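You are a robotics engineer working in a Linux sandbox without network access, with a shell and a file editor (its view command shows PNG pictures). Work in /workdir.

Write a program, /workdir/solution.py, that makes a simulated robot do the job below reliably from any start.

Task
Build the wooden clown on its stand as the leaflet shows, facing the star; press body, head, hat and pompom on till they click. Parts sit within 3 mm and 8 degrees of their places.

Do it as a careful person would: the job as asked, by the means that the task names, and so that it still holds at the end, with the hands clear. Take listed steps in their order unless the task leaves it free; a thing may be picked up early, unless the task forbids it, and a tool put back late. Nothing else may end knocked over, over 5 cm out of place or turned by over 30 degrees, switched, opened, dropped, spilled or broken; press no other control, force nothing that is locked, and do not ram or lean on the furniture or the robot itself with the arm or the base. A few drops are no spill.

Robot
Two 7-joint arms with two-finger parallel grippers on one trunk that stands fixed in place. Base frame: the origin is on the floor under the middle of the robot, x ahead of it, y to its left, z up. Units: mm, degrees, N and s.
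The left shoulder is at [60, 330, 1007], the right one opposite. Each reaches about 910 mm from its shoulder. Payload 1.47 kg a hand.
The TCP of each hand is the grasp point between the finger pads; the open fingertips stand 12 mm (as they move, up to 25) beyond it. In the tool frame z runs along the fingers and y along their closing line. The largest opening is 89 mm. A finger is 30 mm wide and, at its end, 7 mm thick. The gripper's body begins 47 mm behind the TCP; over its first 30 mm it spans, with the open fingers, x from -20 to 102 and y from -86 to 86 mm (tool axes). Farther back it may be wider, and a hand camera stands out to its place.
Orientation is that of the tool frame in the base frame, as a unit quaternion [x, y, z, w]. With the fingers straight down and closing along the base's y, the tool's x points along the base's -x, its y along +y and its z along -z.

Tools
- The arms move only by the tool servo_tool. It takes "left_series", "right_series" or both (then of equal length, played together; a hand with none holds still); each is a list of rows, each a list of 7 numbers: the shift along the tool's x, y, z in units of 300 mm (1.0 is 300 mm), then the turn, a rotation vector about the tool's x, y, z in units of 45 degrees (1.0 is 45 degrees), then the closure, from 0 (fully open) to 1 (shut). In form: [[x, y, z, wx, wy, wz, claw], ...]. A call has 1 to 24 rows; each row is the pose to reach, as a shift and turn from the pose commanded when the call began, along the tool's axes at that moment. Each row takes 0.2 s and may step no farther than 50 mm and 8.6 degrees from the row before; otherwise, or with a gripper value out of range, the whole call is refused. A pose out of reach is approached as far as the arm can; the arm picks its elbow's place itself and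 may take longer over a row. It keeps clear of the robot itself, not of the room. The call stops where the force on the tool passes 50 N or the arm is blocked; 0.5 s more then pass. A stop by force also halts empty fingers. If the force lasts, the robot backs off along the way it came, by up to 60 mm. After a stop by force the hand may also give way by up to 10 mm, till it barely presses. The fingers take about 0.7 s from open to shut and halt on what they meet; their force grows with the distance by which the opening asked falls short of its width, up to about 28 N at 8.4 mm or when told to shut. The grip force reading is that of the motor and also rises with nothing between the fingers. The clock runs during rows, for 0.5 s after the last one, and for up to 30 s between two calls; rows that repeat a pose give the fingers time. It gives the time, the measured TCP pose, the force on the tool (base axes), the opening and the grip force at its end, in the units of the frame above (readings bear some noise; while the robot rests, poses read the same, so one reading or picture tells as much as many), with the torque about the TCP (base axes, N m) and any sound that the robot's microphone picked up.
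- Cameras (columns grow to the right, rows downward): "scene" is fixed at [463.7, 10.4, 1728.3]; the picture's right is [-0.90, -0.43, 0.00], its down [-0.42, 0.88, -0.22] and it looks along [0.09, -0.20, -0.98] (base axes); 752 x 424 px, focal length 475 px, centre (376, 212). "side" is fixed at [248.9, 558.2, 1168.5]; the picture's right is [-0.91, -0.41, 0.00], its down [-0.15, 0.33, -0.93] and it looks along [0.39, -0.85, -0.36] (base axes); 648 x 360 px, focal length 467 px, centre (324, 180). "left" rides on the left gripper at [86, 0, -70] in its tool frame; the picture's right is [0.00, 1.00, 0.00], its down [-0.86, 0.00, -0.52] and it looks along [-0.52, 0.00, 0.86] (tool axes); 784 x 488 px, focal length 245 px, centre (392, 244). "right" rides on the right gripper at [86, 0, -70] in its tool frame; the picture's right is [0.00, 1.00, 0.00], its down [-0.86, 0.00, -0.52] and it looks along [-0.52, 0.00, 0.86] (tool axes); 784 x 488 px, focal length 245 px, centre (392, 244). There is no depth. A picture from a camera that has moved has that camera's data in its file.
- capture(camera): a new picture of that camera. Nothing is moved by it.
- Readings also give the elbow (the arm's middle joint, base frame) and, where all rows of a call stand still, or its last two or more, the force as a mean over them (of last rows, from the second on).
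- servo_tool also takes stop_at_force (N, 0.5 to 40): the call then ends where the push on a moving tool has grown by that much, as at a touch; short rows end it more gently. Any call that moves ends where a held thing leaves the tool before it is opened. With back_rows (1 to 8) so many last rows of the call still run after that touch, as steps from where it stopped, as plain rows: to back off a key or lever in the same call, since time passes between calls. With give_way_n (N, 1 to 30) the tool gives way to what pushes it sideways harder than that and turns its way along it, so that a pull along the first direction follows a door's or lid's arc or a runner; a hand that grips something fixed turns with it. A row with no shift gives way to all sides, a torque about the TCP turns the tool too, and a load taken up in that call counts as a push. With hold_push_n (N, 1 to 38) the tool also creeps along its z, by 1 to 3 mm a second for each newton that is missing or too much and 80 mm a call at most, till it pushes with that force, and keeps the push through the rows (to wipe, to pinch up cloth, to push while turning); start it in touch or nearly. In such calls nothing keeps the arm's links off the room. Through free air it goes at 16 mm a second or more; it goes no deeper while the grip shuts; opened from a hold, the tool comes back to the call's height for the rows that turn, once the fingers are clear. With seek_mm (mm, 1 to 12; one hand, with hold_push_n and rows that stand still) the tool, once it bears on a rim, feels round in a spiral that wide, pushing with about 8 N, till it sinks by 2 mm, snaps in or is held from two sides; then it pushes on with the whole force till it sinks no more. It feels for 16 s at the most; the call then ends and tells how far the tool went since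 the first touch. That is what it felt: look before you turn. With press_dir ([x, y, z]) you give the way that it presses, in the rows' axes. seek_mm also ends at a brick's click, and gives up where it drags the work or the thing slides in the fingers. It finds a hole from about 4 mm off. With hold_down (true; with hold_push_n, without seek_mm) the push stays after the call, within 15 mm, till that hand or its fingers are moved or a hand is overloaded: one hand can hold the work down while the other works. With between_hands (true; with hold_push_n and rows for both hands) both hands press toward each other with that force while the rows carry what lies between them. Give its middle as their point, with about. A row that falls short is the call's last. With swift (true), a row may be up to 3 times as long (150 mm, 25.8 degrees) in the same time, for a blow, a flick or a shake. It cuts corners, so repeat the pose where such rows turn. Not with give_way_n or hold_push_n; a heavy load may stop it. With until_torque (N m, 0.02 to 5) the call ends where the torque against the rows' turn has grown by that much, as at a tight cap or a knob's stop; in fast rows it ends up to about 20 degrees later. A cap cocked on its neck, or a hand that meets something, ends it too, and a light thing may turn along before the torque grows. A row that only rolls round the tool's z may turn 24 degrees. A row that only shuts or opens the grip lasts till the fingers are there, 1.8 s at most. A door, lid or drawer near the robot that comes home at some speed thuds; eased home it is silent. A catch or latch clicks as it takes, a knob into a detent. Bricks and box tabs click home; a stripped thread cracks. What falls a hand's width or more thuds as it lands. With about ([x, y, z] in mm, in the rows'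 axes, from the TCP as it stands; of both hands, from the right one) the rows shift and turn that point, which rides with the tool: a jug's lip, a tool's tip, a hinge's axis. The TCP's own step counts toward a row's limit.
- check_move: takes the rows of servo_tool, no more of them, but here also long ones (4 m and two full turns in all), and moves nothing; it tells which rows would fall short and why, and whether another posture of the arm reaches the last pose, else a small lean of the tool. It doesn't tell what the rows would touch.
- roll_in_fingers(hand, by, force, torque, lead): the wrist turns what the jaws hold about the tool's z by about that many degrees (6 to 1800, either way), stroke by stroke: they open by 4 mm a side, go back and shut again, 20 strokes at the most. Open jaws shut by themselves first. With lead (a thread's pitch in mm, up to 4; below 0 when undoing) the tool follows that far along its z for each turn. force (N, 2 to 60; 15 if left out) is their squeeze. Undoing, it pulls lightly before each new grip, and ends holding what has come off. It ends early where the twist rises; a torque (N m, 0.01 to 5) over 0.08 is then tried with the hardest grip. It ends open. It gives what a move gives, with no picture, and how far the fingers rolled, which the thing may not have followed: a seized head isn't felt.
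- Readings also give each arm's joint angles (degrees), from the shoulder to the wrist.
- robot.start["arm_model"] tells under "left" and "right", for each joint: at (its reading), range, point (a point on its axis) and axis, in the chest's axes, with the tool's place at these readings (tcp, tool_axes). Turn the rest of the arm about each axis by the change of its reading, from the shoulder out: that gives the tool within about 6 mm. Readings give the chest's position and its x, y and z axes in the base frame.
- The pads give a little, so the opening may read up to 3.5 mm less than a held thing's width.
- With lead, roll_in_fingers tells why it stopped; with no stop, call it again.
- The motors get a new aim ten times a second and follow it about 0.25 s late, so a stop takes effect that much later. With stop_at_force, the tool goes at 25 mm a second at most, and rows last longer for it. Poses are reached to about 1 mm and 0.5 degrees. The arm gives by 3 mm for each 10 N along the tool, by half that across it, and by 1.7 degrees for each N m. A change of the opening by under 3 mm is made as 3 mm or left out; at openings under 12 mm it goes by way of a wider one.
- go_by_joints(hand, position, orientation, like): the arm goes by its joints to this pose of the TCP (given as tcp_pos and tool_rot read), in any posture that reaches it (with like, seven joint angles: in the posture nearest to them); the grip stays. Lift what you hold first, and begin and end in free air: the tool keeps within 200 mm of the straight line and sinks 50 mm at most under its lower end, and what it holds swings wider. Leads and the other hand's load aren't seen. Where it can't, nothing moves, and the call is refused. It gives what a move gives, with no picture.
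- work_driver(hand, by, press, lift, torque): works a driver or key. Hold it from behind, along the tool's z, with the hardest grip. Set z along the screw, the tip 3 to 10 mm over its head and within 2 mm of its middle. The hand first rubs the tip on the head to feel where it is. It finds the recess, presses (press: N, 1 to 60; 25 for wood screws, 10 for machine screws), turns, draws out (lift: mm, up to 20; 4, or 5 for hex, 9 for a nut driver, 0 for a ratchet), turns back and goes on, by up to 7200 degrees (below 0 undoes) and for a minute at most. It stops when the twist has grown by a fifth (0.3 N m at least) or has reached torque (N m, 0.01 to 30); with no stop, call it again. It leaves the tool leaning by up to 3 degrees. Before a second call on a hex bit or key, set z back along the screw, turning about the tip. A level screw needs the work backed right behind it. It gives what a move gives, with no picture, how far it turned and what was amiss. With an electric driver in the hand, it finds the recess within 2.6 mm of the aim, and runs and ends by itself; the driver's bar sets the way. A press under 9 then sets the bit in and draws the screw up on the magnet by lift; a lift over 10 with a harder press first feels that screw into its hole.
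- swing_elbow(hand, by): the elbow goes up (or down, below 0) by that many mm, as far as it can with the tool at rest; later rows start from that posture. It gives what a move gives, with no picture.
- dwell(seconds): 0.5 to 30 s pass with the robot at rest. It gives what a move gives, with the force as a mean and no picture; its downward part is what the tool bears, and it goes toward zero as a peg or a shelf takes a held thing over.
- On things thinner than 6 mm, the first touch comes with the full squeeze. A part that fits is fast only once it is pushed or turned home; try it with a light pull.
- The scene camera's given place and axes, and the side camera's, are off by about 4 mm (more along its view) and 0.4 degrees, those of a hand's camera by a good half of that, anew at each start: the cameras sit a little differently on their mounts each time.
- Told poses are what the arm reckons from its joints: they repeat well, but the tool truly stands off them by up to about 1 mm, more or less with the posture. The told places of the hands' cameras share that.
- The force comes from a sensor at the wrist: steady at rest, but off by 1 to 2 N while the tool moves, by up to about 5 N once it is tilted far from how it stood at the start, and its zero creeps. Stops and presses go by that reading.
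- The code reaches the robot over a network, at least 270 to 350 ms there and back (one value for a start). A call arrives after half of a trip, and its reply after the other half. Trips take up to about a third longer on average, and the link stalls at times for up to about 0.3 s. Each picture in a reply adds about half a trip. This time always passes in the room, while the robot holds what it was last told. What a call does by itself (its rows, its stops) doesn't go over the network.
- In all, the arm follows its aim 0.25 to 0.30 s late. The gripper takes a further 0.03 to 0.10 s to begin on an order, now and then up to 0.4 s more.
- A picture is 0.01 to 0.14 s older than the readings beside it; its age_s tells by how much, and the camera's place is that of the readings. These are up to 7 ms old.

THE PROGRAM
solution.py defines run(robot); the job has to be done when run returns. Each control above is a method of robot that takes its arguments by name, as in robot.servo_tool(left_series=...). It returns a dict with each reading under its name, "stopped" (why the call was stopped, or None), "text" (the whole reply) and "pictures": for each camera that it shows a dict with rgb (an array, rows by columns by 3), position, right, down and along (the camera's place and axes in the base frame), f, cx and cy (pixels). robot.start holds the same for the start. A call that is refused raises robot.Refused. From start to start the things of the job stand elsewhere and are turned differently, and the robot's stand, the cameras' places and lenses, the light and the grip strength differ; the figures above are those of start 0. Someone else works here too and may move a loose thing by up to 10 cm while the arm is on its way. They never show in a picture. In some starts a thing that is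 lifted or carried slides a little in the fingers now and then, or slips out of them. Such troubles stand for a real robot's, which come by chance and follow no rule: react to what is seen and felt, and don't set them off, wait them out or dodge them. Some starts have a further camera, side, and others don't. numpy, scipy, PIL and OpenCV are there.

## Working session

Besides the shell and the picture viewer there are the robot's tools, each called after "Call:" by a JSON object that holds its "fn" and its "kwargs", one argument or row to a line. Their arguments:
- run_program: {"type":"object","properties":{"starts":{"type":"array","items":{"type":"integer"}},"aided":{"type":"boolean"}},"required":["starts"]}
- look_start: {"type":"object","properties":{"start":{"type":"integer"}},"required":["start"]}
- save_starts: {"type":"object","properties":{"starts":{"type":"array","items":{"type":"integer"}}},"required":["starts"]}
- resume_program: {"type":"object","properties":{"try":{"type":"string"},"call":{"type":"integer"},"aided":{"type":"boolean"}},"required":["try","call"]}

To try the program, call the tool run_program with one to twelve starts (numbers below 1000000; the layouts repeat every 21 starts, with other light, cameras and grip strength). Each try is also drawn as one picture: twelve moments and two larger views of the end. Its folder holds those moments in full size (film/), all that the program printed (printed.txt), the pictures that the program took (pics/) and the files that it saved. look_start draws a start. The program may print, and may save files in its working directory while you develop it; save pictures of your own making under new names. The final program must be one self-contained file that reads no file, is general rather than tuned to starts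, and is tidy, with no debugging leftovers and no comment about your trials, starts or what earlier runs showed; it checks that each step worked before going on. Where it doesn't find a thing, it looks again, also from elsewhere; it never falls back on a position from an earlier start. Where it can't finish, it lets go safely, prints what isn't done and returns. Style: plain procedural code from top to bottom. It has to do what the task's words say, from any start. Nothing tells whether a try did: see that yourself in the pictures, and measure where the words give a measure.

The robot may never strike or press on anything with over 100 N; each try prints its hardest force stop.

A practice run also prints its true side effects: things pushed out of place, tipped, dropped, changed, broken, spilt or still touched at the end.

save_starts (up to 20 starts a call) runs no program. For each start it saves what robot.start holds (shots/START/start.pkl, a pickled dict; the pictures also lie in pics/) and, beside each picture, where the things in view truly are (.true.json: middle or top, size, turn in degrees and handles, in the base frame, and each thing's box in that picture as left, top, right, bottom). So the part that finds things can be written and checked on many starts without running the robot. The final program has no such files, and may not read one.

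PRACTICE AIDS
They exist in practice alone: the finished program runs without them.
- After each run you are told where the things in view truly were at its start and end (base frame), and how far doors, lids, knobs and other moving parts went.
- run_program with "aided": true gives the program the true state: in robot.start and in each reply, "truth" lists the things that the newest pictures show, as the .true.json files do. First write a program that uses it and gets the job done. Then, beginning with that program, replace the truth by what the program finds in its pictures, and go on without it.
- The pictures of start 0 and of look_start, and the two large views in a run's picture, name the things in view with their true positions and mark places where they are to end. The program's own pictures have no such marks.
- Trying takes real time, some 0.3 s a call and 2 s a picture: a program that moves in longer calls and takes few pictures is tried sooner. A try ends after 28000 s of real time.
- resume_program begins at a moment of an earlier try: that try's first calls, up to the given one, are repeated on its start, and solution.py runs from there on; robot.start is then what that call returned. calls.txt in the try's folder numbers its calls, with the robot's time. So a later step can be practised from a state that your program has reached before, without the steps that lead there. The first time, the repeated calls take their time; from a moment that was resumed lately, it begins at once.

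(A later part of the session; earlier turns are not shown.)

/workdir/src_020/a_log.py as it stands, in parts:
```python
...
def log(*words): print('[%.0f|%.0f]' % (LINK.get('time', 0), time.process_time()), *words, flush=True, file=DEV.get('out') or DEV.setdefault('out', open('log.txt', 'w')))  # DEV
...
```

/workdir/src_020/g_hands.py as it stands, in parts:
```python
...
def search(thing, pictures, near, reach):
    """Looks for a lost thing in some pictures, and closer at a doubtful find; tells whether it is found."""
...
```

```bash
cd /workdir; cat src/d_arms.py
```

```text
# ---------------------------------------------------------------- arms

JOINT_LOW = np.array([-165, -105, -165, 30, -165, -75, -168.0])
JOINT_HIGH = np.array([165, 108, 165, 170, 165, 140, 168.0])
LINK_RADII = np.array([65, 65, 68, 62, 62, 58, 52, 46, 42, 48, 56, 54, 56, 48, 46.0])
RAISES = ((18, 0, 0), (40, 0, 0), (65, 0, 0), (95, 0, 0), (0, 0, 60), (40, 50, 0), (150, 30, 0), (90, 90, 0),
          (30, 0, 130))       # ways of rising from a pose: up, towards the shoulder, and back along the fingers
EMPTY = 1.5            # fingers that shut further than this hold nothing


class Setback(Exception):
    """A step did not work as planned and has to be planned anew."""


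class NoWay(Setback):
    """An arm was not moved, as no free way was found for it."""


def take_readings(reply):
    for hand in HANDS:
        ARMS[hand].update(
            pose=frame(reply[hand + '_tcp_pos'], Rotation.from_quat(reply[hand + '_tool_rot']).as_matrix()),
            joints=np.array(reply[hand + '_joint angles']), opening=reply[hand + '_width'],
            force=np.array(reply[hand + '_force']))
    LINK['time'] = reply['time']  # DEV
    heard = reply.get('text', '').partition('heard:')[2].partition('\n')[0]
    if heard: log('HEARD', heard)  # DEV
    LINK['clicks'] = LINK.get('clicks', 0) + ('snap' in heard or 'click' in heard)
    return reply


def load_arms(start):
    chest = np.array(start['chest position'])
    for hand in HANDS:
        model = start['arm_model'][hand]
        axes = unit(np.array(model['axis'], float))
        tool = Rotation.from_matrix(np.array(model['tool_axes']).T).as_matrix()
        ARMS[hand] = dict(zero=np.array(model['at']), axes=axes, pivots=np.array(model['point']) + chest,
                          skews=np.array([np.cross(np.eye(3), axis) for axis in axes]),
                          tool=frame(np.array(model['tcp']) + chest, tool),
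                          claw=0.0, mount=np.eye(4), load=None, trail=[], barred=[])
    take_readings(start)


def forward(hand, joints):
    """Tool poses for rows of joint angles, with a point on each joint's axis and that axis."""
    arm = ARMS[hand]
    angles = np.radians(np.atleast_2d(joints) - arm['zero'])[..., None, None]
    rotation, shift = np.tile(np.eye(3), (len(angles), 1, 1)), 0
    pivots, axes = [], []
    for i, skew in enumerate(arm['skews']):
        pivots.append(rotation @ arm['pivots'][i] + shift)
        axes.append(rotation @ arm['axes'][i])
        rotation = rotation @ (np.eye(3) + np.sin(angles[:, i]) * skew + (1 - np.cos(angles[:, i])) * (skew @ skew))
        shift = pivots[-1] - rotation @ arm['pivots'][i]
    return frame(shift, rotation) @ arm['tool'], np.stack(pivots, 1), np.stack(axes, 1)


def inverse(hand, poses, seed=None, rounds=30):
    """Joint angles for tool poses, and which are reached.  The elbow is kept upright and off the wall."""
    poses = poses.reshape(-1, 4, 4)
    joints = np.tile([0.0, 30, 0, 80, 0, 45, 0], (len(poses), 1))
    if seed is None:
        side = 1 if hand == 'right' else -1
        joints[:, 0] = side * heading(poses[:, :3, 3] - 200 * poses[:, :3, 2] - ARMS[hand]['pivots'][0])
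        rest = np.swapaxes(forward(hand, joints)[0][:, :3, :3], 1, 2) @ poses[:, :3, :3]
        roll = np.arctan2(rest[:, 1, 0] - rest[:, 0, 1], rest[:, 0, 0] + rest[:, 1, 1])
        joints[:, 6] = np.clip(side * np.degrees(roll), -165, 165)
    else:
        joints[:] = seed
    for step in range(rounds):
        now, pivots, axes = forward(hand, joints)
        error = np.c_[(poses[:, :3, 3] - now[:, :3, 3]) / 250,
                      np.radians(to_vector(poses[:, :3, :3] @ np.swapaxes(now[:, :3, :3], 1, 2)))]
        columns = np.concatenate([np.cross(axes, now[:, None, :3, 3] - pivots) / 250, axes], 2)
        jacobian = np.swapaxes(columns, 1, 2)
        early = step < rounds - 6
        pull = -np.radians(joints) * [0, 0, 0.3, 0, 0.09, 0, 0] * (early and seed is None)
        if early and hand == 'right':
            forearm = pivots[:, 3] + 40 * axes[:, 4] - 72 * axes[:, 3]
            inward = np.cross(axes[:, :3], forearm[:, None] - pivots[:, :3])[..., 1]
            pull[:, :3] += inward * np.maximum(0, ROOM['wall'] + 135 - forearm[:, 1:2]) / 50000
        damped = jacobian @ columns + np.eye(6) * (0.01 if early else 1e-4)
        change = columns @ np.linalg.solve(damped, error[..., None] - jacobian @ pull[..., None])
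        change = np.degrees(change[..., 0] + pull)
        change *= np.minimum(1, 20 / (np.abs(change).max(1, keepdims=True) + 1e-9))
        joints = np.clip(joints + change, JOINT_LOW, JOINT_HIGH)
    now = forward(hand, joints)[0]
    return joints, (length(poses[:, :3, 3] - now[:, :3, 3]) < 1) & (np.abs(poses - now)[:, :3, :3].max((1, 2)) < 0.006)


def strain(joints):
    """Grows from nothing as postures near a joint's limit, a straight arm or a wrist bent far back."""
    slack = np.minimum(joints - JOINT_LOW, JOINT_HIGH - joints)
    return (np.maximum(0, 1 - slack / 20) ** 2).sum(-1) + (np.maximum(0, -35 - joints[..., 5]) / 20) ** 2


def link_balls(hand, joints):
    """Tool poses, and the centres of balls (with LINK_RADII) that cover the arm."""
    poses, pivots, axes = forward(hand, joints)
    side = 1 if hand == 'left' else -1
    shoulder, elbow, wrist = pivots[:, 1], pivots[:, 3], pivots[:, 4]
    upper, fore, elbow_out, wrist_out = (side * axes[:, i] * sign for i, sign in ((2, -1), (4, -1), (3, 1), (5, 1)))
    flange, knuckle = (poses[:, :3, 3] - back * poses[:, :3, 2] for back in (150, 250))
    return poses, np.stack([
        shoulder + 130 * upper, shoulder + 215 * upper, elbow - 20 * elbow_out, elbow + 72 * elbow_out,
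        wrist - 310 * fore + 55 * elbow_out, wrist - 245 * fore + 20 * elbow_out, wrist - 180 * fore,
        wrist - 120 * fore + 55 * wrist_out, wrist - 60 * fore + 80 * wrist_out, wrist + 70 * wrist_out,
        wrist - 15 * wrist_out, (wrist + knuckle) / 2, knuckle, (knuckle + flange) / 2, flange], 1)


def edge_gap(points, lean=0.0):
    """How far points are from the side wall and from the foot of the leaflets, or from their leaning face."""
    ahead = np.interp(points[..., 1], *ROOM['leaflet']) - points[..., 0]
    return np.minimum(points[..., 1] - ROOM['wall'], 0.96 * ahead + lean * (points[..., 2] - ROOM['top']))


def room_gap(points):
    """How far points are from the table top, the side wall and the leaflets."""
    return np.minimum(points[..., 2] - ROOM['top'], edge_gap(points, 0.28))


def trunk_gap(points):
    """How far points are from the robot's trunk, which lies between, behind and below the shoulders."""
    mirrored = np.stack([points[..., 0], np.abs(points[..., 1]), points[..., 2]], -1)
    return length(np.maximum(mirrored - ARMS['left']['pivots'][1], 0)) - 75


def hand_points(opening):
    opening = round(opening)
    if ('skin', opening) not in MODELS:
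        pieces = hand_pieces(opening)
        MODELS['skin', opening] = np.concatenate([surface(pieces[:6], 4)[0], surface(pieces[6:], 9)[0]]
                                                 + [piece['corners'] for piece in pieces])
    return MODELS['skin', opening]


def hand_gap(poses, opening, points, most=60.0, webbed=False):
    """How far a hand at each of these poses stays from some points, up to most.

    A webbed hand also fills the space through which its fingers shut.
    """
    gaps, pieces = np.full(len(poses), float(most)), hand_pieces(opening)
    pieces = pieces[:10:2] + pieces[10:]
    if webbed:
        pieces.append(block((DARK,), (-15, 15, 0, 1 + opening / 2, -47), (-15, 15, 0, 1 + opening / 2, fingertip(18))))
    if not len(poses):
        return gaps
    spots = poses[:, :3, 3]
    points = points[((points > spots.min(0) - 180 - most) & (points < spots.max(0) + 180 + most)).all(1)]
    for start in range(0, len(poses) if len(points) else 0, 64):
        back = invert(poses[start:start + 64]).astype(np.float32)
        x, y, z = np.swapaxes(back[:, :3, :3] @ points.T.astype(np.float32) + back[:, :3, 3:], 0, 1)
        y = np.abs(y)
        near = (z < 26 + most) & (z > -160 - most) & (y < opening / 2 + 48 + most) & (np.abs(x - 30) < 88 + most)
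        near &= (z < -45 + most) | ((np.abs(x) < 19 + most) & (y < opening / 2 + 42 + most))
        owner = start + np.nonzero(near)[0]
        np.minimum.at(gaps, owner, distance_to(pieces, np.c_[x[near], y[near], z[near]]))
    return gaps


def points_of(things, spacing=None):
    points = np.concatenate([apply(thing['pose'], MODELS[thing['kind']]['points']) for thing in things]
                            + [np.zeros((0, 3))])
    return points if spacing is None else points[thin_out(points, spacing)]


def known_things(*but):
    return [thing for thing in THINGS if not thing.get('lost') and all(thing is not other for other in but)]


def standing_things():
    return [thing for thing in known_things() if all(thing is not ARMS[hand]['load'] for hand in HANDS)]


def arm_gaps(hand, joints, obstacles, other_joints=None):
    """How far an arm's links, short of the hand, stay from the room, the trunk, some points and the other arm."""
    poses, balls = link_balls(hand, joints)
    gaps = np.minimum((room_gap(balls) - LINK_RADII).min(1), (trunk_gap(balls) - LINK_RADII)[:, 2:].min(1))
    high = obstacles[obstacles[:, 2] > balls[..., 2].min() - 120]
    if len(high):
        nearest = KDTree(high[thin_out(high, 12)]).query(balls[:, 6:], distance_upper_bound=130)[0]
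        gaps = np.minimum(gaps, (nearest - LINK_RADII[6:]).min(1))
    if other_joints is not None:
        other_poses, others = link_balls(OTHER[hand], other_joints)
        apart = length(balls[:, :, None] - others[:, None]) - LINK_RADII[:, None] - LINK_RADII
        gaps = np.minimum(gaps, apart.min((1, 2)))
        for tools, links in ((poses, others), (other_poses, balls)):
            for back, radius in ((0, 35), (70, 60)):
                apart = length(backed(tools, back)[:, None, :3, 3] - links) - LINK_RADII - radius
                gaps = np.minimum(gaps, apart[:, :-2].min(1))
    return gaps


def free_gaps(hand, joints, obstacles, other_joints=None):
    """How far an arm, its hand and its load stay from everything, the other arm included."""
    arm, other = ARMS[hand], ARMS[OTHER[hand]]
    other_joints = other['joints'] if other_joints is None else other_joints
    other_pose, other_balls = link_balls(OTHER[hand], other_joints)
    beside = [obstacles, apply(other_pose[0], hand_points(other['opening']))]
    if other['load'] is not None:
        beside.append(apply(other_pose[0] @ other['grip'], MODELS[other['load']['kind']]['points'][::4]))
    beside = np.concatenate(beside)
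    poses = forward(hand, joints)[0]
    corners = np.concatenate([piece['corners'] for piece in hand_pieces(arm['opening'])])
    gaps = np.minimum(arm_gaps(hand, joints, beside, other_joints), hand_gap(poses, arm['opening'], beside, 40, True))
    if arm['load'] is not None:
        model = MODELS[arm['load']['kind']]
        corners = np.concatenate([corners, apply(arm['grip'], model['hull'][thin_out(model['hull'], 8)])])
        for i, local in enumerate(apply(invert(poses @ arm['grip']), beside)):
            near = local[length(local - model['middle']) < model['radius'] + 30]
            gaps[i] = (distance_to(model['core'], near) - 3).min(initial=gaps[i])
    corners = apply(poses, corners)
    gaps = np.minimum(gaps, (length(corners[:, :, None] - other_balls[0]) - LINK_RADII).min((1, 2)))
    return np.minimum(gaps, room_gap(corners).min(1))


def all_obstacles():
    return np.concatenate([points_of(standing_things(), 6), ROOM['clutter']])


def leg_is_free(hand, start, end, obstacles):
    """Whether the straight way between two postures keeps clear, with the hand ahead and a load over the table."""
    arm = ARMS[hand]
    way = np.linspace(start, end, int(np.abs(end - start).max() / 3) + 3)
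    ahead = forward(hand, way)[0][:, 0, 3]
    if ahead.min() < min(320 if arm['load'] is None else ROOM['front'] + 30, ahead[0], ahead[-1]) - 15:
        return False
    if any(np.abs(way - barred).max(1).min() < min(8, np.abs(start - barred).max()) for barred in arm['barred'][-4:]):
        return False
    ends = free_gaps(hand, way[[0, -1]], obstacles)
    needed = np.min([np.minimum(20, ends[i] - 2 + 0.4 * np.abs(way - way[i]).max(1)) for i in (0, -1)], 0)
    coarse = np.arange(len(way)) % 4 == 2
    return all((free_gaps(hand, way[some], obstacles) >= needed[some]).all() for some in (coarse, ~coarse) if some.any())


def way_out(hand, joints):
    """The end of a short, straight way that takes a hand from a tight spot to where it may safely swing about."""
    obstacles, steps = all_obstacles(), np.arange(8, 73, 8)
    gap = free_gaps(hand, joints[None], obstacles)[0]
    if gap > 17:
        return joints
    pose = forward(hand, joints)[0][0]
    back, inward = -pose[:3, 2], unit((ARMS[hand]['pivots'][0] - pose[:3, 3]) * [1, 1, 0])
    ways = unit(np.r_[[back, UP, back + UP, inward, inward + UP], back + RNG.normal(0, 0.5, (7, 3))])
    postures, reached = inverse(hand, shifted(pose, ways[:, None] * steps[:, None]), joints, 9)
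    gaps = np.where(reached, free_gaps(hand, postures, obstacles), -np.inf).reshape(len(ways), -1)
    worth = np.minimum(gaps, 22) - steps / 16 - np.arange(len(ways))[:, None] / 6
    worth[np.minimum.accumulate(gaps, 1) < min(gap - 1, 8)] = -np.inf
    return postures[worth.argmax()] if worth.max() > gap else joints


def get_clear(hand):
    arm = ARMS[hand]
    posture = way_out(hand, arm['joints'])
    if posture is not arm['joints']:
        glide(hand, forward(hand, posture)[0], 12)


def waypoints(hand, ends, obstacles, count):
    """Free postures for a way between two ends: raised from them, passed lately, and at random towards parking."""
    arm = ARMS[hand]
    poses = forward(hand, ends)[0]
    back = unit(arm['pivots'][0] - poses[:, :3, 3]) * [1, 1, 0]
    raised = [shifted(backed(poses, retreat), rise * UP + draw * back) for rise, draw, retreat in RAISES]
    raised, reached = inverse(hand, np.array(raised), np.tile(ends, (len(RAISES), 1)), 14)
    enough = np.tile(np.minimum(20, free_gaps(hand, ends, obstacles)), len(RAISES))
    raised = raised[reached & (free_gaps(hand, raised, obstacles) >= enough)]
    strays = ends[0] + RNG.random((count, 1)) * (ends[1] - ends[0])
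    strays += RNG.random((count, 1)) * (arm['parked'] - strays) * [1, 1, 1, 1, 0.5, 0.5, 0]
    strays += RNG.normal(0, 1, (count, 7)) * [10, 10, 8, 10, 20, 20, 20]
    others = np.clip([*arm['trail'][-8:], arm['parked'], *strays], JOINT_LOW + 3, JOINT_HIGH - 3)
    others = others[(forward(hand, others)[0][:, 0, 3] > 330) & (free_gaps(hand, others, obstacles) > 25)]
    return np.concatenate([raised, others])


def route(hand, goal, patience):
    """Postures that lead the arm freely to a goal: the shortest way by waypoints, whose legs are checked as needed."""
    ends, obstacles = np.array([ARMS[hand]['joints'], goal]), all_obstacles()
    if leg_is_free(hand, *ends, obstacles):
        return [goal]
    nodes = np.concatenate([ends, waypoints(hand, ends, obstacles, min(patience, 200))])
    costs = length((nodes[:, None] - nodes) * [1, 1, 0.7, 1, 0.4, 0.5, 0.3])
    costs += costs ** 2 / 150 + 15
    risks = 30 * strain(nodes) + 20 * (np.abs(nodes[:, 5] + 13) < 9)      # a straight wrist may flip
    if ARMS[hand]['load'] is not None:       # a load is best carried low, and away from the table's edges
        ahead, _, height = (forward(hand, nodes)[0][:, :3, 3] - ROOM['top'] * UP).T
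        risks += np.maximum(0, height - 80) / 3 + np.maximum(0, np.abs(ahead - 640) - 60) / 3
    costs += risks + risks[:, None]
    costs[0, 1] = costs[1, 0] = np.inf
    proven = np.zeros(costs.shape, bool)
    for _ in range(patience):
        onward = dijkstra(costs, indices=1, return_predecessors=True)[1]
        if onward[0] < 0:
            break
        way = [0]
        while way[-1] != 1:
            way.append(onward[way[-1]])
        for a, b in sorted(zip(way, way[1:]), key=lambda leg: min(leg)):
            proven[a, b] = proven[b, a] = proven[a, b] or leg_is_free(hand, nodes[a], nodes[b], obstacles)
            if not proven[a, b]:
                costs[[a, b]] += 6 * ~proven[[a, b]]
                costs[a, b] = np.inf
                costs = np.maximum(costs, costs.T)
                break
        else:
            log('route', hand, 'by', way, 'of', len(nodes), 'tries', _)  # DEV
            return list(nodes[way[1:]])
    if patience > 200:
        ARMS[hand]['barred'] = []
    raise NoWay('no free way for the %s arm' % hand)


def hop_size(hand, start, end, most):
    """The share of a leg that go_by_joints can take at once, with the tool near its straight line."""
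    hops = np.ceil(np.abs(end - start).max() / most + 1e-6)
    while hops < 10:
        spots = forward(hand, np.linspace(start, start + (end - start) / hops, 12))[0][:, :3, 3]
        if (length(spots - np.linspace(spots[0], spots[-1], 12)).max() < 110
                and spots[:, 2].min() > spots[[0, -1], 2].min() - 25):
            break
        hops += 1
    return 1 / hops


def travel(hand, goal, patience=400):
    """Takes an arm to a posture through free air: by its joints, but straight out of and into tight spots."""
    arm, most, end = ARMS[hand], 100.0, goal
    if np.abs(arm['joints'] - end).max() < 5:
        return glide(hand, forward(hand, end)[0], 12)
    get_clear(hand)
    goal = way_out(hand, end)
    way = route(hand, goal, patience)
    arm['trail'] += [arm['joints'], *way[:-1]]
    for _ in range(60):
        share = hop_size(hand, arm['joints'], way[0], most)
        hop = share * (way[0] - arm['joints'])
        posture = arm['joints'] + hop
        pose = forward(hand, posture)[0][0]
        try:
            reply = take_readings(LINK['robot'].go_by_joints(
                hand=hand, position=pose[:3, 3].tolist(), like=posture.tolist(),
                orientation=Rotation.from_matrix(pose[:3, :3]).as_quat().tolist()))
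            most = min(100.0, 1.3 * most)
        except LINK['robot'].Refused as refusal:
            log('refused', hand, arm['joints'], posture, 'other', ARMS[OTHER[hand]]['joints'], refusal)  # DEV
            if np.abs(hop).max() > 15:
                most = 0.6 * np.abs(hop).max()
                continue
            reply = glide(hand, [pose], stop_at_force=10)
        log('hop', hand, pose[:3, 3], 'q', posture.round(), 'dq', (arm['joints'] - posture).round(), reply['stopped'])  # DEV
        if carry_loads(reply):
            continue
        if reply['stopped'] or length(arm['pose'][:3, 3] - pose[:3, 3]) > 15:
            log('STOPPED', remarks(reply), arm['pose'][:3, 3], pose[:3, 3])  # DEV
            arm['barred'].append(arm['joints'] + 6 * hop / np.abs(hop).max())
            raise Setback('the %s arm was stopped on its way' % hand)
        if np.abs(arm['joints'] - posture).max() > 40:
            way = route(hand, goal, patience)
        elif share == 1:
            way = way[1:]
            if not way and goal is not end:
                return glide(hand, forward(hand, end)[0], 12)
            if not way:
                return carry_loads(take_readings(LINK['robot'].dwell(seconds=0.5)))
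    raise Setback('the %s arm does not arrive' % hand)


def carry_loads(reply):
    """Moves what the hands hold along with them and notices when it is gone; tells of a stop by false alarm."""
    alarm = 'left the tool' in (reply['stopped'] or '')
    if alarm:
        take_readings(LINK['robot'].dwell(seconds=2))
    for hand in HANDS:
        arm = ARMS[hand]
        part = arm['load']
        if part is not None:
            part['pose'] = arm['pose'] @ arm['grip']
            if arm['opening'] < EMPTY:
                arm['load'] = None
                part.update(lost='seat' not in part, fallen=True, looked=False)
                raise Setback('the %s slipped out of the %s hand' % (part['kind'], hand))
    return alarm


def glide(hand, goals, stride=25.0, rest=0, resume=True, **options):
    """Moves the tool along straight lines through some poses, by at most stride mm a row."""
    arm = ARMS[hand]
    here, way = arm['pose'], []
    for goal in goals:
        shift, swing = goal[:3, 3] - here[:3, 3], to_vector(goal[:3, :3] @ here[:3, :3].T)
        count = int(max(1, np.ceil(length(shift) / stride), np.ceil(length(swing) / 5)))
        shares = np.arange(1, count + 1)[:, None] / count
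        way += list(frame(here[:3, 3] + shares * shift, from_vector(shares * swing) @ here[:3, :3]))
        here = goal
    way += [here] * rest
    here = arm['pose']
    while way:
        steps = invert(here) @ np.array(way[:24])
        rows = np.c_[steps[:, :3, 3] / 300, to_vector(steps[:, :3, :3]) / 45, np.full(len(steps), arm['claw'])]
        reply = take_readings(LINK['robot'].servo_tool(**{hand + '_series': rows.tolist()}, **options))
        here, way = way[:24][-1], way[24:]
        log('glide', hand, arm['pose'][:3, 3], 'err', arm['pose'][:3, 3] - here[:3, 3], 'F', arm['force'], 'w', arm['opening'], (reply['stopped'] or '')[:90])  # DEV
        if carry_loads(reply) and resume:
            return glide(hand, goals, stride, rest, False, **options)
        if reply['stopped']:
            break
    return reply


def set_opening(hand, opening):
    """Moves the fingers and waits for them; an opening of nothing grips with full force."""
    ARMS[hand]['claw'] = float(np.clip(1 - opening / FULL_OPENING, 0, 1))
    return glide(hand, [ARMS[hand]['pose']], rest=2)


def snapshot(hand):
    """A picture from a hand's camera, with the places of both hands in it."""
    arm = ARMS[hand]
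    shot = LINK['robot'].capture(camera=hand)
    picture = picture_from(shot['pictures'][hand])
    arm['pose'] = picture['told'] @ invert(CAMERA_MOUNT)
    carry_loads(shot)
    picture.update(hand=hand, pose=picture['told'] @ arm['mount'],
                   hands=[(hand_pieces(ARMS[h]['opening'])[:10 if h == hand else None], ARMS[h]['pose']) for h in HANDS])
    if 'table' in arm:
        develop(picture, arm['table'])
    keep(picture, shot)  # DEV
    return picture


def picture_from(shot):
    axes = Rotation.from_matrix(np.array([shot['right'], shot['down'], shot['along']]).T).as_matrix()
    pose = frame(shot['position'], axes)
    return dict(raw=shot['rgb'], told=pose, pose=pose, f=shot['f'], centre=np.array([shot['cx'], shot['cy']], float),
                hand=None, hands=[])
```

```bash
cd /workdir; cat src/f_plan.py
```

```text
# ---------------------------------------------------------------- planning grips

TIP_SPOTS = ((0, 5.2), (0, 3.8), (11.2, 3.5), (-11.2, 3.5))    # on the pad: off its middle, and back from its tip
DEEP_SPOTS = ((0, 12), (0, 6), (8, 7), (-8, 7))
PINCHES = dict(     # where the pads meet a part, its width there, their closing line, an axis it may turn about, a cost
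    shoe=[((0, 0, 6.5), 20.8, 0, None, 0), ((0, -9.4, 5.2), 23.0, 0, None, 0), ((0, -18.8, 5.2), 23.0, 0, None, 0.5),
          ((0, -10, 5.2), 40.9, 1, None, 2.5)],
    frill=[((0, 0, 6.5), 25.8, 0, None, 0)],
    bead=[((0, 0, 12), 25.6, 0, None, 0)],
    body=[((0, 0, 18), 58.4, 0, None, 0), ((0, 0, 18), 37.6, 1, None, 0)],
    arm=[((3, 0, 8), 15.0, 1, 0, 1.5), ((18, 0, 8), 14.2, 1, 0, 0), ((28, 0, 8), 13.6, 1, 0, 0),
         ((19.1, 0, 8), 53.8, 0, None, 1.5)],
    ruff=[((0, 0, 6.5), 53.0, 0, None, 0)],
    head=[((0, 0, 20), 46.4, 0, 2, 0)],
    hair=[((0, 0, 6.5), 44.0, 0, None, 0)],
    hat=[((0, 0, 6.5), 29.0, 0, None, 0)],
    pompom=[((0, 0, 6.5), 17.0, 0, None, 0)],
    balloon=[((0, 0, 101), 26.7, 0, None, 0), ((0, 0, 64), 4.9, 0, None, 0), ((0, 0, 45), 4.9, 0, None, 0)])
PLAY = 8.0             # by so much the fingers open wider than a part, at least
BACK_OFF = 45.0        # from so far back along the fingers a hand comes in
HOVER = 14.0           # so high over its peg a part is lined up
LIFT = 35.0            # so high a part is raised before it is carried off
REGRIP_COST = 7.0


def grips_for(part):
    """Ways to hold a part: the tool's poses in the part's frame, the widths held, and a cost for slight holds."""
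    kind, up = part['kind'], part['pose'][2, :3]
    spots = np.array(DEEP_SPOTS if kind in ('bead', 'body', 'head', 'balloon') else TIP_SPOTS, float)
    pitches = np.arange(0, 360, 15.0)
    found = []
    for middle, width, closing, axis, toll in PINCHES[kind]:
        lines = np.eye(3)[[closing]]
        if axis is not None:
            level = unit(np.cross(np.eye(3)[axis], up + 1e-3))
            lines = from_vector(np.arange(0, 180, 15.0)[:, None] * np.eye(3)[axis]) @ level
        down = np.eye(3)[2 if axis is None else axis] * -1
        axes = np.stack([np.cross(lines, down), lines, np.tile(down, (len(lines), 1))], -1)
        axes = (axes[:, None, None] @ turn('YZ', pitches[:, None], np.array([0, 180]))).reshape(-1, 3, 3)
        held = frame(np.c_[-spots[:, 0], 0 * spots[:, 0], spots[:, 1] - fingertip(width)])
        tools = (frame(middle, axes[:, None]) @ held).reshape(-1, 4, 4)
        slight = np.tile(4 / np.minimum(15 - np.abs(spots[:, 0]), spots[:, 1]), len(axes))
        if kind == 'arm':
            pin = apply(invert(tools), MODELS[kind]['marks'])
            slight += 2 * ((np.abs(pin[..., 0]) < 17) & (pin[..., 2] < fingertip(width) + 2)).mean(1)
        fits = hand_gap(tools, width + 4, MODELS[kind]['points'][::2], 2) > 0.8
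        found.append((tools[fits], np.full(fits.sum(), width), slight[fits] + toll))
    return [np.concatenate(column) for column in zip(*found)]


def odd_grips(part, count=1000):
    """Like grips_for, for a part that is hard to get at: any way from above in which the pads squeeze it squarely."""
    model = MODELS[part['kind']]
    points = model['points'][thin_out(model['points'], 2 + model['radius'] / 20)]
    tilts, lying = RNG.uniform(0, 75, count), apply(part['pose'], points)
    rolls = RNG.choice([0, 180], count) + RNG.uniform(-90, 90, count) * np.minimum(1, 12 / (tilts + 1))
    axes = aim(RNG.uniform(-90, 90, count), tilts, rolls)
    tips = lying[RNG.integers(len(points), size=(2, count))].mean(0)
    tips += (axes @ RNG.uniform((-14, 0, 0), (14, 0, 12), (count, 3))[..., None])[..., 0]
    tips[:, 2] = np.maximum(tips[:, 2], lying[:, 2].min() + 2 + np.abs(axes[:, 2, :2]) @ (15.5, 22))
    tips, axes = apply(invert(part['pose']), tips), part['pose'][:3, :3].T @ axes
    local = apply(invert(frame(tips, axes)), points)
    margins = np.minimum(15 - np.abs(local[..., 0]), -local[..., 2])
    across = np.where((margins > 0) & (local[..., 2] > -38), local[..., 1], np.nan)
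    across[:, 0] = np.where(np.isnan(across).all(1), 0, across[:, 0])
    sides = np.nanmin(across, 1), np.nanmax(across, 1)
    touching = [np.abs(across - side[:, None]) < 0.7 for side in sides]
    first, second = ((local * touch[..., None]).sum(1) / touch.sum(1)[:, None] for touch in touching)
    margins = np.minimum(*[np.where(touch, margins, 0).max(1) for touch in touching])
    widths = np.ceil((sides[1] - sides[0]) / 2) * 2
    skews = angle_between(second - first, (0, 1, 0))
    good = (margins > 3) & (skews < 22) & (widths > 3) & (widths < 70)
    tips, axes, widths = (tips + axes[:, :, 1] * (sides[0] + sides[1])[:, None] / 2)[good], axes[good], widths[good]
    tools = backed(frame(tips, axes), fingertip(widths)[:, None])
    fits = np.zeros(len(tools), bool)
    for width in np.unique(widths):
        fits[widths == width] = hand_gap(tools[widths == width], width + 4, points, 2) > 0.8
    slight = 2 + (4 / np.maximum(margins, 1) + skews / 10)[good] + length(tips - model['middle']) / 15
    return tools[fits], widths[fits], slight[fits]


def flip(kind):
    """Turns a two-sided ring over, in its own frame."""
    return frame(2 * MODELS[kind]['middle'][2] * UP, turn('X', 180))


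def alike_poses(kind, pose):
    """All the poses in which a part fills the same place."""
    if kind not in ROUND:
        return pose[None]
    up = pose[2, :3]
    spins = frame(rotation=turn('Z', np.arange(0, 360, 15.0) + (heading(up) + 90 if abs(up[2]) < 0.9 else 0)))
    return pose @ (np.r_[spins, spins @ flip(kind)] if kind in TWO_SIDED and up[2] < 0.7 else spins)


def rate(hand, tools, widths, obstacles, rise, alone=False):
    """What it costs a hand to hold something at each tool pose, to back off and to rise; and its postures."""
    costs, postures = np.full(len(tools), np.inf), np.zeros((len(tools), 7))
    wrists = backed(tools, 250)[:, :3, 3]
    near = np.flatnonzero((length(wrists - ARMS[hand]['pivots'][1]) < 740) & (room_gap(wrists) > 55))
    smear = np.concatenate([obstacles - drop * UP for drop in np.linspace(0, rise, int(rise / 5) + 2)])
    smear = np.concatenate([obstacles, smear[thin_out(smear, 3)]])
    smear = smear[smear[:, 2] > ROOM['top']]
    for width in np.unique(widths[near]):
        live = near[widths[near] == width]
        for opening in (width, width + PLAY):
            corners = np.concatenate([piece['corners'] for piece in hand_pieces(opening)])
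            live = live[room_gap(apply(tools[live], corners[:16])).min(1) > 1]
            live = live[room_gap(apply(tools[live], corners[16:])).min(1) > 3]
        if not len(live):
            continue
        joints, reached = inverse(hand, tools[live])
        live, joints = live[reached], joints[reached]
        gaps = np.full(len(live), 12.0)
        for opening in (width + PLAY, width):
            gaps = np.minimum(gaps, hand_gap(tools[live], opening, smear, 12))
            live, joints, gaps = live[gaps > 1], joints[gaps > 1], gaps[gaps > 1]
        if not len(live):
            continue
        fine = hand_gap(backed(tools[live], BACK_OFF / 2), width + PLAY, obstacles, 12) > 1
        effort, room = 0, 60
        for poses in (tools[live], backed(tools[live], BACK_OFF), shifted(tools[live], rise * UP)):
            moved, reached = inverse(hand, poses, joints, 9)
            fine &= reached & (np.abs(moved - joints).max(1) < 40)
            effort = np.maximum(effort, strain(moved))
            room = np.minimum(room, arm_gaps(hand, moved, obstacles, None if alone else ARMS[OTHER[hand]]['parked']))
        sight = angle_between(tools[live, :3, :3] @ (-1, 0, 1), -UP)
        cost = (4 * effort + 3 * np.maximum(0, 1 - gaps / 8) ** 2 + 3 * np.maximum(0, 1 - room / 40) ** 2
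                + 0.5 * (sight / 45) ** 2)
        costs[live], postures[live] = np.where(fine & (room > 8), cost, np.inf), joints
    return costs, postures


def rate_places(hand, places, grips, widths, obstacles, rise, load=None):
    """For rows of alike part poses and some grips: the least costs, with their part poses and postures.

    It costs more if the points of a load can't be brought in along the fingers.
    """
    tools = places[:, None] @ grips[None, :, None]
    shape, tools = tools.shape[:3], tools.reshape(-1, 4, 4)
    costs, postures = rate(hand, tools, np.broadcast_to(widths[:, None], shape).ravel(), obstacles, rise)
    live = np.isfinite(costs)
    if load is not None and live.any():
        swept = load - tools[live, None, None, :3, 2] * np.arange(10, 61, 10)[:, None, None]
        costs[live] += 6 * (KDTree(obstacles).query(swept, distance_upper_bound=6)[0].min((1, 2)) < 6)
    costs = costs.reshape(shape)
    row, grip, best = np.arange(len(places))[:, None], np.arange(len(grips)), costs.argmin(2)
    return costs.min(2), places[row, best], postures.reshape(shape + (7,))[row, grip, best]


def seats_of(kind):
    return [frame(seat[:3], turn('Z', seat[3])) for seat in STEPS[kind]['seats']]


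def holder_of(part):
    return next((hand for hand in HANDS if ARMS[hand]['load'] is part), None)


def obstacles_besides(part):
    return np.concatenate([points_of([thing for thing in standing_things() if thing is not part]), ROOM['clutter']])


def rate_seats(hand, part, seats, grips, widths):
    """Like rate_places, for the best of some seats.  A ring may be let go higher up its peg, at a cost."""
    kind, obstacles, entry = part['kind'], obstacles_besides(part), STEPS[part['kind']]['entry']
    costs, places, postures = np.full(len(grips), np.inf), np.zeros((len(grips), 4, 4)), np.zeros((len(grips), 7))
    stick = seats[0][:3, 3] + np.arange(entry + HOVER, 125, 6)[:, None] * UP if kind == 'balloon' else None
    highest = 22 if kind == 'shoe' else (entry - 7) * (kind in LOOSE)
    for drop in [drop for drop in (0, 6, 13, 22, 33) if drop <= highest]:
        toll = np.sqrt(drop / 4) * (1 if kind in ROUND else 2.5)
        open_ = np.flatnonzero(costs > toll + 1)
        rows = np.concatenate([alike_poses(kind, shifted(seat, drop * UP)) for seat in seats])[None]
        rated = rate_places(hand, rows, grips[open_], widths[open_], obstacles, entry - drop + HOVER, stick)
        cost, place, posture = (column[0] for column in rated)
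        better = cost + toll < costs[open_]
        chosen = open_[better]
        costs[chosen], places[chosen], postures[chosen] = cost[better] + toll, place[better], posture[better]
    return costs, places, postures


def free_spots(part, count):
    """Roomy spots on the table, within easy reach."""
    spots = np.mgrid[ROOM['front'] + 65:730:12, ROOM['wall'] + 110:170:12].reshape(2, -1).T
    taken = obstacles_besides(part)
    room = length(spots[:, None] - taken[thin_out(taken * [1, 1, 0], 6), :2]).min(1) - MODELS[part['kind']]['radius']
    worth = np.where(room > 8, np.minimum(room, 50) - length(spots - (600, -90)) / 12, -np.inf)
    found = []
    while len(found) < count and np.isfinite(worth.max()):
        found.append(np.r_[spots[worth.argmax()], 0])
        worth[length(spots - found[-1][:2]) < 90] = -np.inf
    return found


def resting_places(part):
    """Rows of alike poses in which a part may be set down, and what each costs."""
    kind = part['kind']
    rests, others = [np.eye(3)] * (kind not in ('arm', 'balloon')), MODELS[kind]['rests']
    while len(others) and len(rests) < 4:
        close = angle_between(others[:, None, 2], others[:, 2]) < 25
        common = close.sum(1).argmax()
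        if all(angle_between(others[common, 2], rest[2]) > 40 for rest in rests) and not (
                kind in ROUND and any(abs(others[common, 2, 2] - rest[2, 2]) < 0.3 for rest in rests)):
            rests.append(others[common])
        others = others[~close[common]]
    rows, costs = [], []
    for spot in free_spots(part, 3):
        for rest in rests:
            flat = abs(rest[2, 2]) > 0.95
            for yaw in [0] if flat and kind in ROUND else range(0, 360, 30):
                rows.append(alike_poses(kind, set_on_table(kind, turn('Z', yaw) @ rest, spot)))
                costs.append(0.0 if flat else 2.0)
    widest = max(map(len, rows), default=1)
    return np.array([np.resize(row, (widest, 4, 4)) for row in rows]).reshape(-1, widest, 4, 4), np.array(costs)


def rate_meetings(grips, widths):
    """For each pair of grips what it costs that both hands hold the part at once."""
    gaps = np.full((len(grips), len(grips)), -1.0)
    apart = angle_between(grips[:, None, :3, 2], grips[:, :3, 2])
    for width in np.unique(widths):
        for i in np.flatnonzero(widths == width):
            others = np.flatnonzero(apart[i] > 80)
            points = hand_points(width + PLAY)
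            points = apply(grips[i], points[(points[:, 2] > -12) | (np.arange(len(points)) % 4 == 0)])
            for other in np.unique(widths[others]):
                same = others[widths[others] == other]
                gaps[i, same] = hand_gap(grips[same], other + PLAY, points, 10)
    gaps = np.minimum(gaps, gaps.T)
    return np.where(gaps > 2.5, 4 * np.maximum(0, 1 - gaps / 9) ** 2 + ((apart - 150) / 60) ** 2, np.inf)


def first_holds(part, obstacles):
    """Grips, their widths, their costs as later grips, and for each hand their rating as the first grip."""
    grips, widths, slight = grips_for(part)
    hand = holder_of(part)
    if hand:
        grips, widths = np.r_[[invert(ARMS[hand]['grip'])], grips], np.r_[ARMS[hand]['width'], widths]
        costs = np.r_[0, np.full(len(slight), np.inf)]
        return grips, widths, np.r_[np.inf, slight], {hand: [costs], OTHER[hand]: [costs + np.inf]}
    plain, rounds = len(grips), 12 + 4 * min(part.get('setbacks', 0), 4)
    picks = rate_picks(part, alike_poses(part['kind'], part['pose']), grips, widths, slight, obstacles)
    if min(picks[hand][0].min() for hand in HANDS) > 6:
        odd = [np.concatenate(column) for column in zip(*[odd_grips(part) for _ in range(rounds)])]
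        more = rate_picks(part, part['pose'][None], *odd, obstacles)
        grips, widths, slight = map(np.concatenate, zip((grips, widths, slight), odd))
        picks = {hand: list(map(np.concatenate, zip(picks[hand], more[hand]))) for hand in HANDS}
    slight[plain:] = np.inf
    return grips, widths, slight, picks


def pick_cost(part, obstacles=None):
    picks = first_holds(part, obstacles_besides(part) if obstacles is None else obstacles)[3]
    return min(rating[0].min() for rating in picks.values())


def rate_picks(part, poses, grips, widths, slight, obstacles):
    """For each hand, how well some grips lift a part from where it lies.  After misses, chance has a say."""
    picks = {}
    for hand in HANDS:
        costs, places, postures = (column[0] for column in rate_places(hand, poses[None], grips, widths, obstacles, LIFT))
        picks[hand] = [costs + slight + part.get('misses', 0) * RNG.random(len(grips)), places, postures]
    return picks


def plan_moves(part, seats, shun_hold=False):
    """The cheapest way that takes a part to a seat, by way of other grips if need be, up to where it is let go.

    A move names an action ('pick', 'pass', 'set down' or 'mount'), the hand, the grip with its
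    width and, except for passing, the part's pose and the arm's posture.  If there is no way, the
    part is at most picked up.  A hold that is shunned is changed before the part is mounted.
    """
    grips, widths, slight, picks = first_holds(part, obstacles_besides(part))
    index = np.flatnonzero(np.isfinite(np.minimum(*[picks[hand][0] for hand in HANDS])))
    if not len(index):
        return []
    for regrip in (False, True):
        if regrip:
            spare = RNG.permutation(np.flatnonzero(np.isfinite(slight)))[:900]
            ranks = [picks[hand][0] for hand in HANDS] + [np.full(len(grips), np.inf) for hand in HANDS]
            for hand, rank in zip(HANDS, ranks[2:]):
                rank[spare] = rate_seats(hand, part, seats, grips[spare], widths[spare])[0] + slight[spare]
            best = [np.argsort(rank + 1.5 * RNG.random(len(rank)))[:min(50, np.isfinite(rank).sum())] for rank in ranks]
            index = np.unique(np.concatenate(best + [spare[:50]]))
        mounts = {hand: rate_seats(hand, part, seats, grips[index], widths[index]) for hand in HANDS}
        if shun_hold:
            mounts[holder_of(part)][0][0] = np.inf
        ways = {hand: mounts[hand][0][None] for hand in HANDS}
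        if regrip:
            places, tolls = resting_places(part)
            rests = {hand: rate_places(hand, places, grips[index], widths[index], obstacles_besides(part), LIFT)
                     for hand in HANDS}
            meetings = rate_meetings(grips[index], widths[index])
            for _ in range(3):
                onward = {hand: ways[hand].min(0) + slight[index] + REGRIP_COST for hand in HANDS}
                from_rest = tolls + np.minimum(*[(rests[hand][0] + onward[hand]).min(1) for hand in HANDS])
                ways = {hand: np.r_[mounts[hand][0][None], meetings.T + onward[OTHER[hand]][:, None],
                                    rests[hand][0] + from_rest[:, None]] for hand in HANDS}
        totals = np.array([picks[hand][0][index] + ways[hand].min(0) for hand in HANDS])
        if totals.min() < REGRIP_COST + 3 * (not holder_of(part)):
            break
    if not np.isfinite(totals.min()):
        hand = min(HANDS, key=lambda hand: picks[hand][0].min())
        return [] if holder_of(part) else [move_of('pick', hand, grips, widths, picks[hand], picks[hand][0].argmin())]
    side, i = np.unravel_index(totals.argmin(), totals.shape)
    hand = HANDS[side]
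    log('plan', part['kind'], hand, 'total %.1f' % totals.min(), 'first %.1f' % picks[hand][0][index[i]], 'grips', len(grips), len(index))  # DEV
    moves = [] if holder_of(part) else [move_of('pick', hand, grips, widths, picks[hand], index[i])]
    while 0 < ways[hand][:, i].argmin() <= len(index):
        hand, i = OTHER[hand], ways[hand][:, i].argmin() - 1
        moves.append(dict(action='pass', hand=hand, grip=grips[index[i]], width=widths[index[i]]))
    row = ways[hand][:, i].argmin() - 1 - len(index)
    action, rated = ('mount', mounts[hand]) if row < 0 else ('set down', [column[row] for column in rests[hand]])
    return moves + [move_of(action, hand, grips[index], widths[index], rated, i)]


def move_of(action, hand, grips, widths, rated, i):
    return dict(action=action, hand=hand, grip=grips[i], width=widths[i], place=rated[1][i], posture=rated[2][i])


def plan_aside(part):
    """Moves that take a part out of the way in good time, if the growing clown would hem it in."""
    kind, kinds = part['kind'], list(STEPS)
    earlier = kinds[:kinds.index(kind)]
    clown = [dict(kind=each, pose=the('stand')['pose'] @ seat) for each in earlier + ['arm'] * (kind == 'arm')
             for seat in seats_of(each)]
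    coming = points_of(clown + [thing for thing in known_things(part) if thing['kind'] not in earlier])
    coming = np.concatenate([coming, ROOM['clutter']])
    limit = pick_cost(part, coming) - REGRIP_COST
    if limit < 0:
        return []
    obstacles, choices = obstacles_besides(part), []
    grips, widths, slight, picks = first_holds(part, obstacles)
    spots = [spot for spot in free_spots(part, 5) if length(spot[:2] - the('stand')['pose'][:2, 3]) > 120]
    axes = turn('Z', np.arange(0, 360, 20.0)) @ part['pose'][:3, :3]
    for hand in HANDS:
        index = np.argsort(picks[hand][0])[:min(40, (picks[hand][0] < limit).sum())]
        for spot in spots if len(index) else []:
            places = set_on_table(kind, axes, spot)[None]
            rated = [column[0] for column in rate_places(hand, places, grips[index], widths[index], obstacles, LIFT)]
            totals = picks[hand][0][index] + rated[0]
            choices.append((totals.min(), [move_of('pick', hand, grips, widths, picks[hand], index[totals.argmin()]),
                                           move_of('set down', hand, grips[index], widths[index], rated, totals.argmin())]))
    cost, moves = min(choices, key=lambda choice: choice[0], default=(np.inf, []))
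    log('aside', kind, 'limit %.1f cost %.1f' % (limit, cost))  # DEV
    if np.isfinite(cost):
        return moves
    return [move for move in plan_shove(part, coming) if move['frees'] or np.isinf(limit)] if limit > 3 else []


def shoving_tools(own, way, count=1500):
    """Poses of the shut fingers for moving a part (its points) some way: behind it, or on it if it is low.

    Also gives how far each is behind the part, and a cost for narrow or glancing pushes.
    """
    middle, bottom, across = own.mean(0), own[:, 2].min(), np.cross(UP, way)
    crest = own[(own[:, 2] - 0.1 * length((own - middle)[:, :2]) ** 2).argmax()]
    axes = aim(RNG.uniform(-110, 110, count), RNG.uniform(0, 65, count), RNG.choice(4, count) * 90 + RNG.normal(0, 5, count))
    on_top = RNG.random(count) < 0.5 * (crest[2] - bottom < 18)
    behind, aside = RNG.uniform((5, -12), (25, 12), (count, 2)).T * ~on_top
    rear = middle + np.c_[-behind - ((middle - own) @ way).max(), aside] @ [way, across]
    rear[:, 2] = bottom
    corners = np.concatenate([piece['corners'] for piece in hand_pieces(0)[:2]]) @ np.swapaxes(axes, 1, 2)
    lowest = corners[..., 2:] < corners[..., 2:].min(1, keepdims=True) + 1.5
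    tools = frame(np.where(on_top[:, None], crest, rear) + 3 * UP - (corners * lowest).sum(1) / lowest.sum(1), axes)
    costs = np.where(on_top, 3, 5 * (1 - np.abs(axes[:, :, 0] @ across)) + np.abs(aside) / 6)
    return tools, behind, np.where(on_top | (axes[:, :, 2] @ way > -0.5), costs + RNG.random(count), np.inf)


def plan_shove(part, coming):
    """The best shove, as a list of one move or none, that frees a hemmed-in part of some coming obstacles."""
    model, start, own = MODELS[part['kind']], part['pose'], points_of([part])
    obstacles, strokes, choices = obstacles_besides(part), np.arange(0, 76, 5.0), []
    near = obstacles[length(obstacles - centre_of(part)) < model['radius'] + 90]
    for way in turn('Z', np.arange(0, 360, 30.0) + heading(the('stand')['pose'][:3, 0]))[:, :, 0]:
        gaps = distance_to(model['core'], apply(invert(shifted(start, strokes[:, None] * way)), near)).min(1, initial=20)
        ends = own[::10] + strokes[:, None, None] * way
        free = (gaps > min(gaps[0], 2) - 2) & (edge_gap(ends).min(1) > min(25, edge_gap(own).min() - 1))
        stroke = strokes[np.minimum.accumulate(free & (ends[..., 0].min(1) > ROOM['front'] + 45))].max(initial=0)
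        if stroke < 25:
            continue
        tools, behind, slight = shoving_tools(own, way)
        pushes, shut, moves = (stroke + np.maximum(0, behind - 8))[:, None] * way, np.zeros(len(tools)), []
        for hand in HANDS:
            costs, postures = rate(hand, tools, shut, np.r_[obstacles, own], 0)
            costs += slight
            for share in (0.25, 0.5, 0.75, 1):
                live = np.isfinite(costs)
                costs[live] += rate(hand, shifted(tools, share * pushes)[live], shut[live], obstacles, 0)[0] / 4
            i = costs.argmin()
            moves.append(dict(action='shove', cost=costs[i], hand=hand, tool=tools[i], posture=postures[i],
                              stroke=pushes[i], on_top=behind[i] == 0))
        move = min(moves, key=lambda move: move['cost'])
        if np.isfinite(move['cost']):
            pushed = dict(part, pose=shifted(start, stroke * way))
            cost, apart = pick_cost(pushed, coming), length(centre_of(pushed) - centre_of(the('stand')))
            move.update(cost=move['cost'] + 2 * min(15, cost) - apart / 8, frees=np.isfinite(cost))
            choices.append(move)
            log('shove', heading(way).round(), stroke, move['hand'], 'on top' * int(move['on_top']), 'cost %.1f' % move['cost'])  # DEV
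    return sorted(choices, key=lambda move: move['cost'])[:1]


def plan_touch(part, grips, widths, slight, goal):
    """The best of some grips for taking a placed part where it is, and moving it a little to a goal."""
    lying, obstacles = alike_poses(part['kind'], part['pose'])[None], obstacles_besides(part)
    change, choices = goal @ invert(part['pose']), []
    for hand in HANDS:
        rated = [column[0] for column in rate_places(hand, lying, grips, widths, obstacles, 0)]
        costs = rated[0] + slight + part.get('misses', 0) * RNG.random(len(grips))
        live = np.flatnonzero(np.isfinite(costs))
        costs[live] += rate(hand, change @ rated[1][live] @ grips[live], widths[live], obstacles, 0)[0]
        choices.append((costs.min(), move_of('pick', hand, grips, widths, rated, costs.argmin())))
    cost, move = min(choices, key=lambda choice: choice[0])
    log('plan touch', part['kind'], move['hand'], 'cost %.1f' % cost, 'tilt %.0f' % angle_between((move['place'] @ move['grip'])[:3, 2], -UP))  # DEV
    if not np.isfinite(cost):
        raise Setback('no hand gets at the %s in its place' % part['kind'])
    return move


def pressing_grips(kind):
    """Grips of the peg on top of a part in which the lowest edges of the fingertips bear on the part."""
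    height, width = CLICKING[kind]
    azimuths, tilts, rolls = np.array(np.meshgrid(np.arange(0, 1 if kind in ROUND else 360, 15.0),
                                                  np.arange(10, 51, 10.0), (0.0, 180.0))).reshape(3, -1)
    corners = np.c_[np.where(rolls == 0, -14, 14), 0 * rolls, 0 * rolls + fingertip(width)]
    grips = frame((height + 1.2) * UP, aim(azimuths, tilts, rolls)) @ frame(-corners)
    return grips, np.full(len(grips), width), tilts / 15
```

```bash
cd /workdir; ls runs | tail -15; cat lg; cat > seats.py <<'E'
import re,glob,sys,numpy as np,collections
D=collections.defaultdict(list)
for f in sorted(glob.glob('/workdir/runs/*/log.txt')):
    run=f.split('/')[-2]
    if not any(run.startswith(a) for a in sys.argv[1:]): continue
    tag=''
    for l in open(f):
        m=re.search(r'SEAT (\w+) side (\S+) height (\S+) tilt (\S+) spin (\S+) (.*?) TRUE (.*)',l)
        if m: D[m[1]].append((float(m[2]),float(m[3]),float(m[4]),float(m[5]),m[6],run,m[7]))
for k,v in D.items():
    a=np.array([x[:4] for x in v])
    print(k,len(v),'side %.1f/%.1f'%(np.median(a[:,0]),np.percentile(a[:,0],95)),'height',np.percentile(a[:,1],[5,50,95]).round(1),'tilt',np.percentile(a[:,2],[50,95]).round(1),'spin',np.percentile(a[:,3],[5,50,95]).round(1),collections.Counter(x[4] for x in v).most_common())
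E
./py seats.py 018 019 020
```

```text
019_start53
019_start54
020_start31
020_start35
020_start37
020_start44
020_start45
020_start49
020_start52
020_start57
020_start59
020_start61
021_start44
022_start44
023_start44
#!/bin/bash
# lg RUN [level] [from] [to] : compact view of a dev log. level 0: key events; 1: + fits; 2: all
f=runs/$1/log.txt; lv=${2:-0}; a=${3:-0}; b=${4:-99999}
awk -v a=$a -v b=$b -F'[][|]' '{ if ($0 ~ /^\[[0-9]+\|/) t=$2+0; if (t>=a && t<=b) print }' $f | case $lv in
0) grep -E "\] (==|SETBACK|EXCEPTION|SEAT|pressed|STOPPED|HEARD|found again)|^[^[]" | sed -E 's/width [0-9.]+//; s/size \[[^]]*\] //; s/  +/ /g' | cut -c1-170;;
1) grep -v -E "\] (hop|picture|  candidate|glide|watch|refused|  rival|  settle)" | sed -E 's/spread \[.*//; s/  +/ /g' | cut -c1-230;;
*) sed -E 's/  +/ /g' | cut -c1-260;;
esac
shoe 124 side 0.5/0.9 height [-0.4 -0.   0.7] tilt [0.7 1.9] spin [-3.1 -0.5  1.3] [('None', 119), ('sits askew', 3), ('is off its peg', 2)]
frill 50 side 0.6/1.0 height [-0.6  0.   0.5] tilt [0.5 1.3] spin [0. 0. 0.] [('None', 50)]
bead 50 side 0.5/0.9 height [-0.2 -0.   0.3] tilt [0.4 1. ] spin [0. 0. 0.] [('None', 50)]
body 27 side 0.2/0.6 height [-0.1  0.2  1. ] tilt [0.2 0.4] spin [-0.3  0.2  0.6] [('None', 25), ('has not clicked', 2)]
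arm 143 side 0.6/1.5 height [-0.6  0.5  2.6] tilt [3.5 5.9] spin [-5.   0.6  5.1] [('None', 116), ('sits askew', 27)]
ruff 25 side 0.5/0.9 height [-0.4  0.1  0.7] tilt [0.9 1.3] spin [0. 0. 0.] [('None', 25)]
head 68 side 0.6/2.4 height [-1.2 -0.5  3.5] tilt [0.7 4.2] spin [-2.5  0.4  2.5] [('None', 56), ('has not clicked', 7), ('is not checked', 2), ('is off its peg', 2), ('sits askew', 1)]
hair 24 side 0.6/1.2 height [-0.6 -0.2  0.3] tilt [1.  2.2] spin [0. 0. 0.] [('None', 24)]
hat 28 side 0.8/1.6 height [-0.2  0.4  1.3] tilt [1.2 2.4] spin [0. 0. 0.] [('None', 24), ('has not clicked', 4)]
pompom 75 side 0.2/0.5 height [-0.9 -0.7 -0.4] tilt [0.1 0.4] spin [0. 0. 0.] [('None', 56), ('leans', 15), ('is off its peg', 4)]
balloon 59 side 0.8/1.8 height [0.4 1.  2. ] tilt [4.6 6.2] spin [0. 0. 0.] [('None', 56), ('sits askew', 3)]
```

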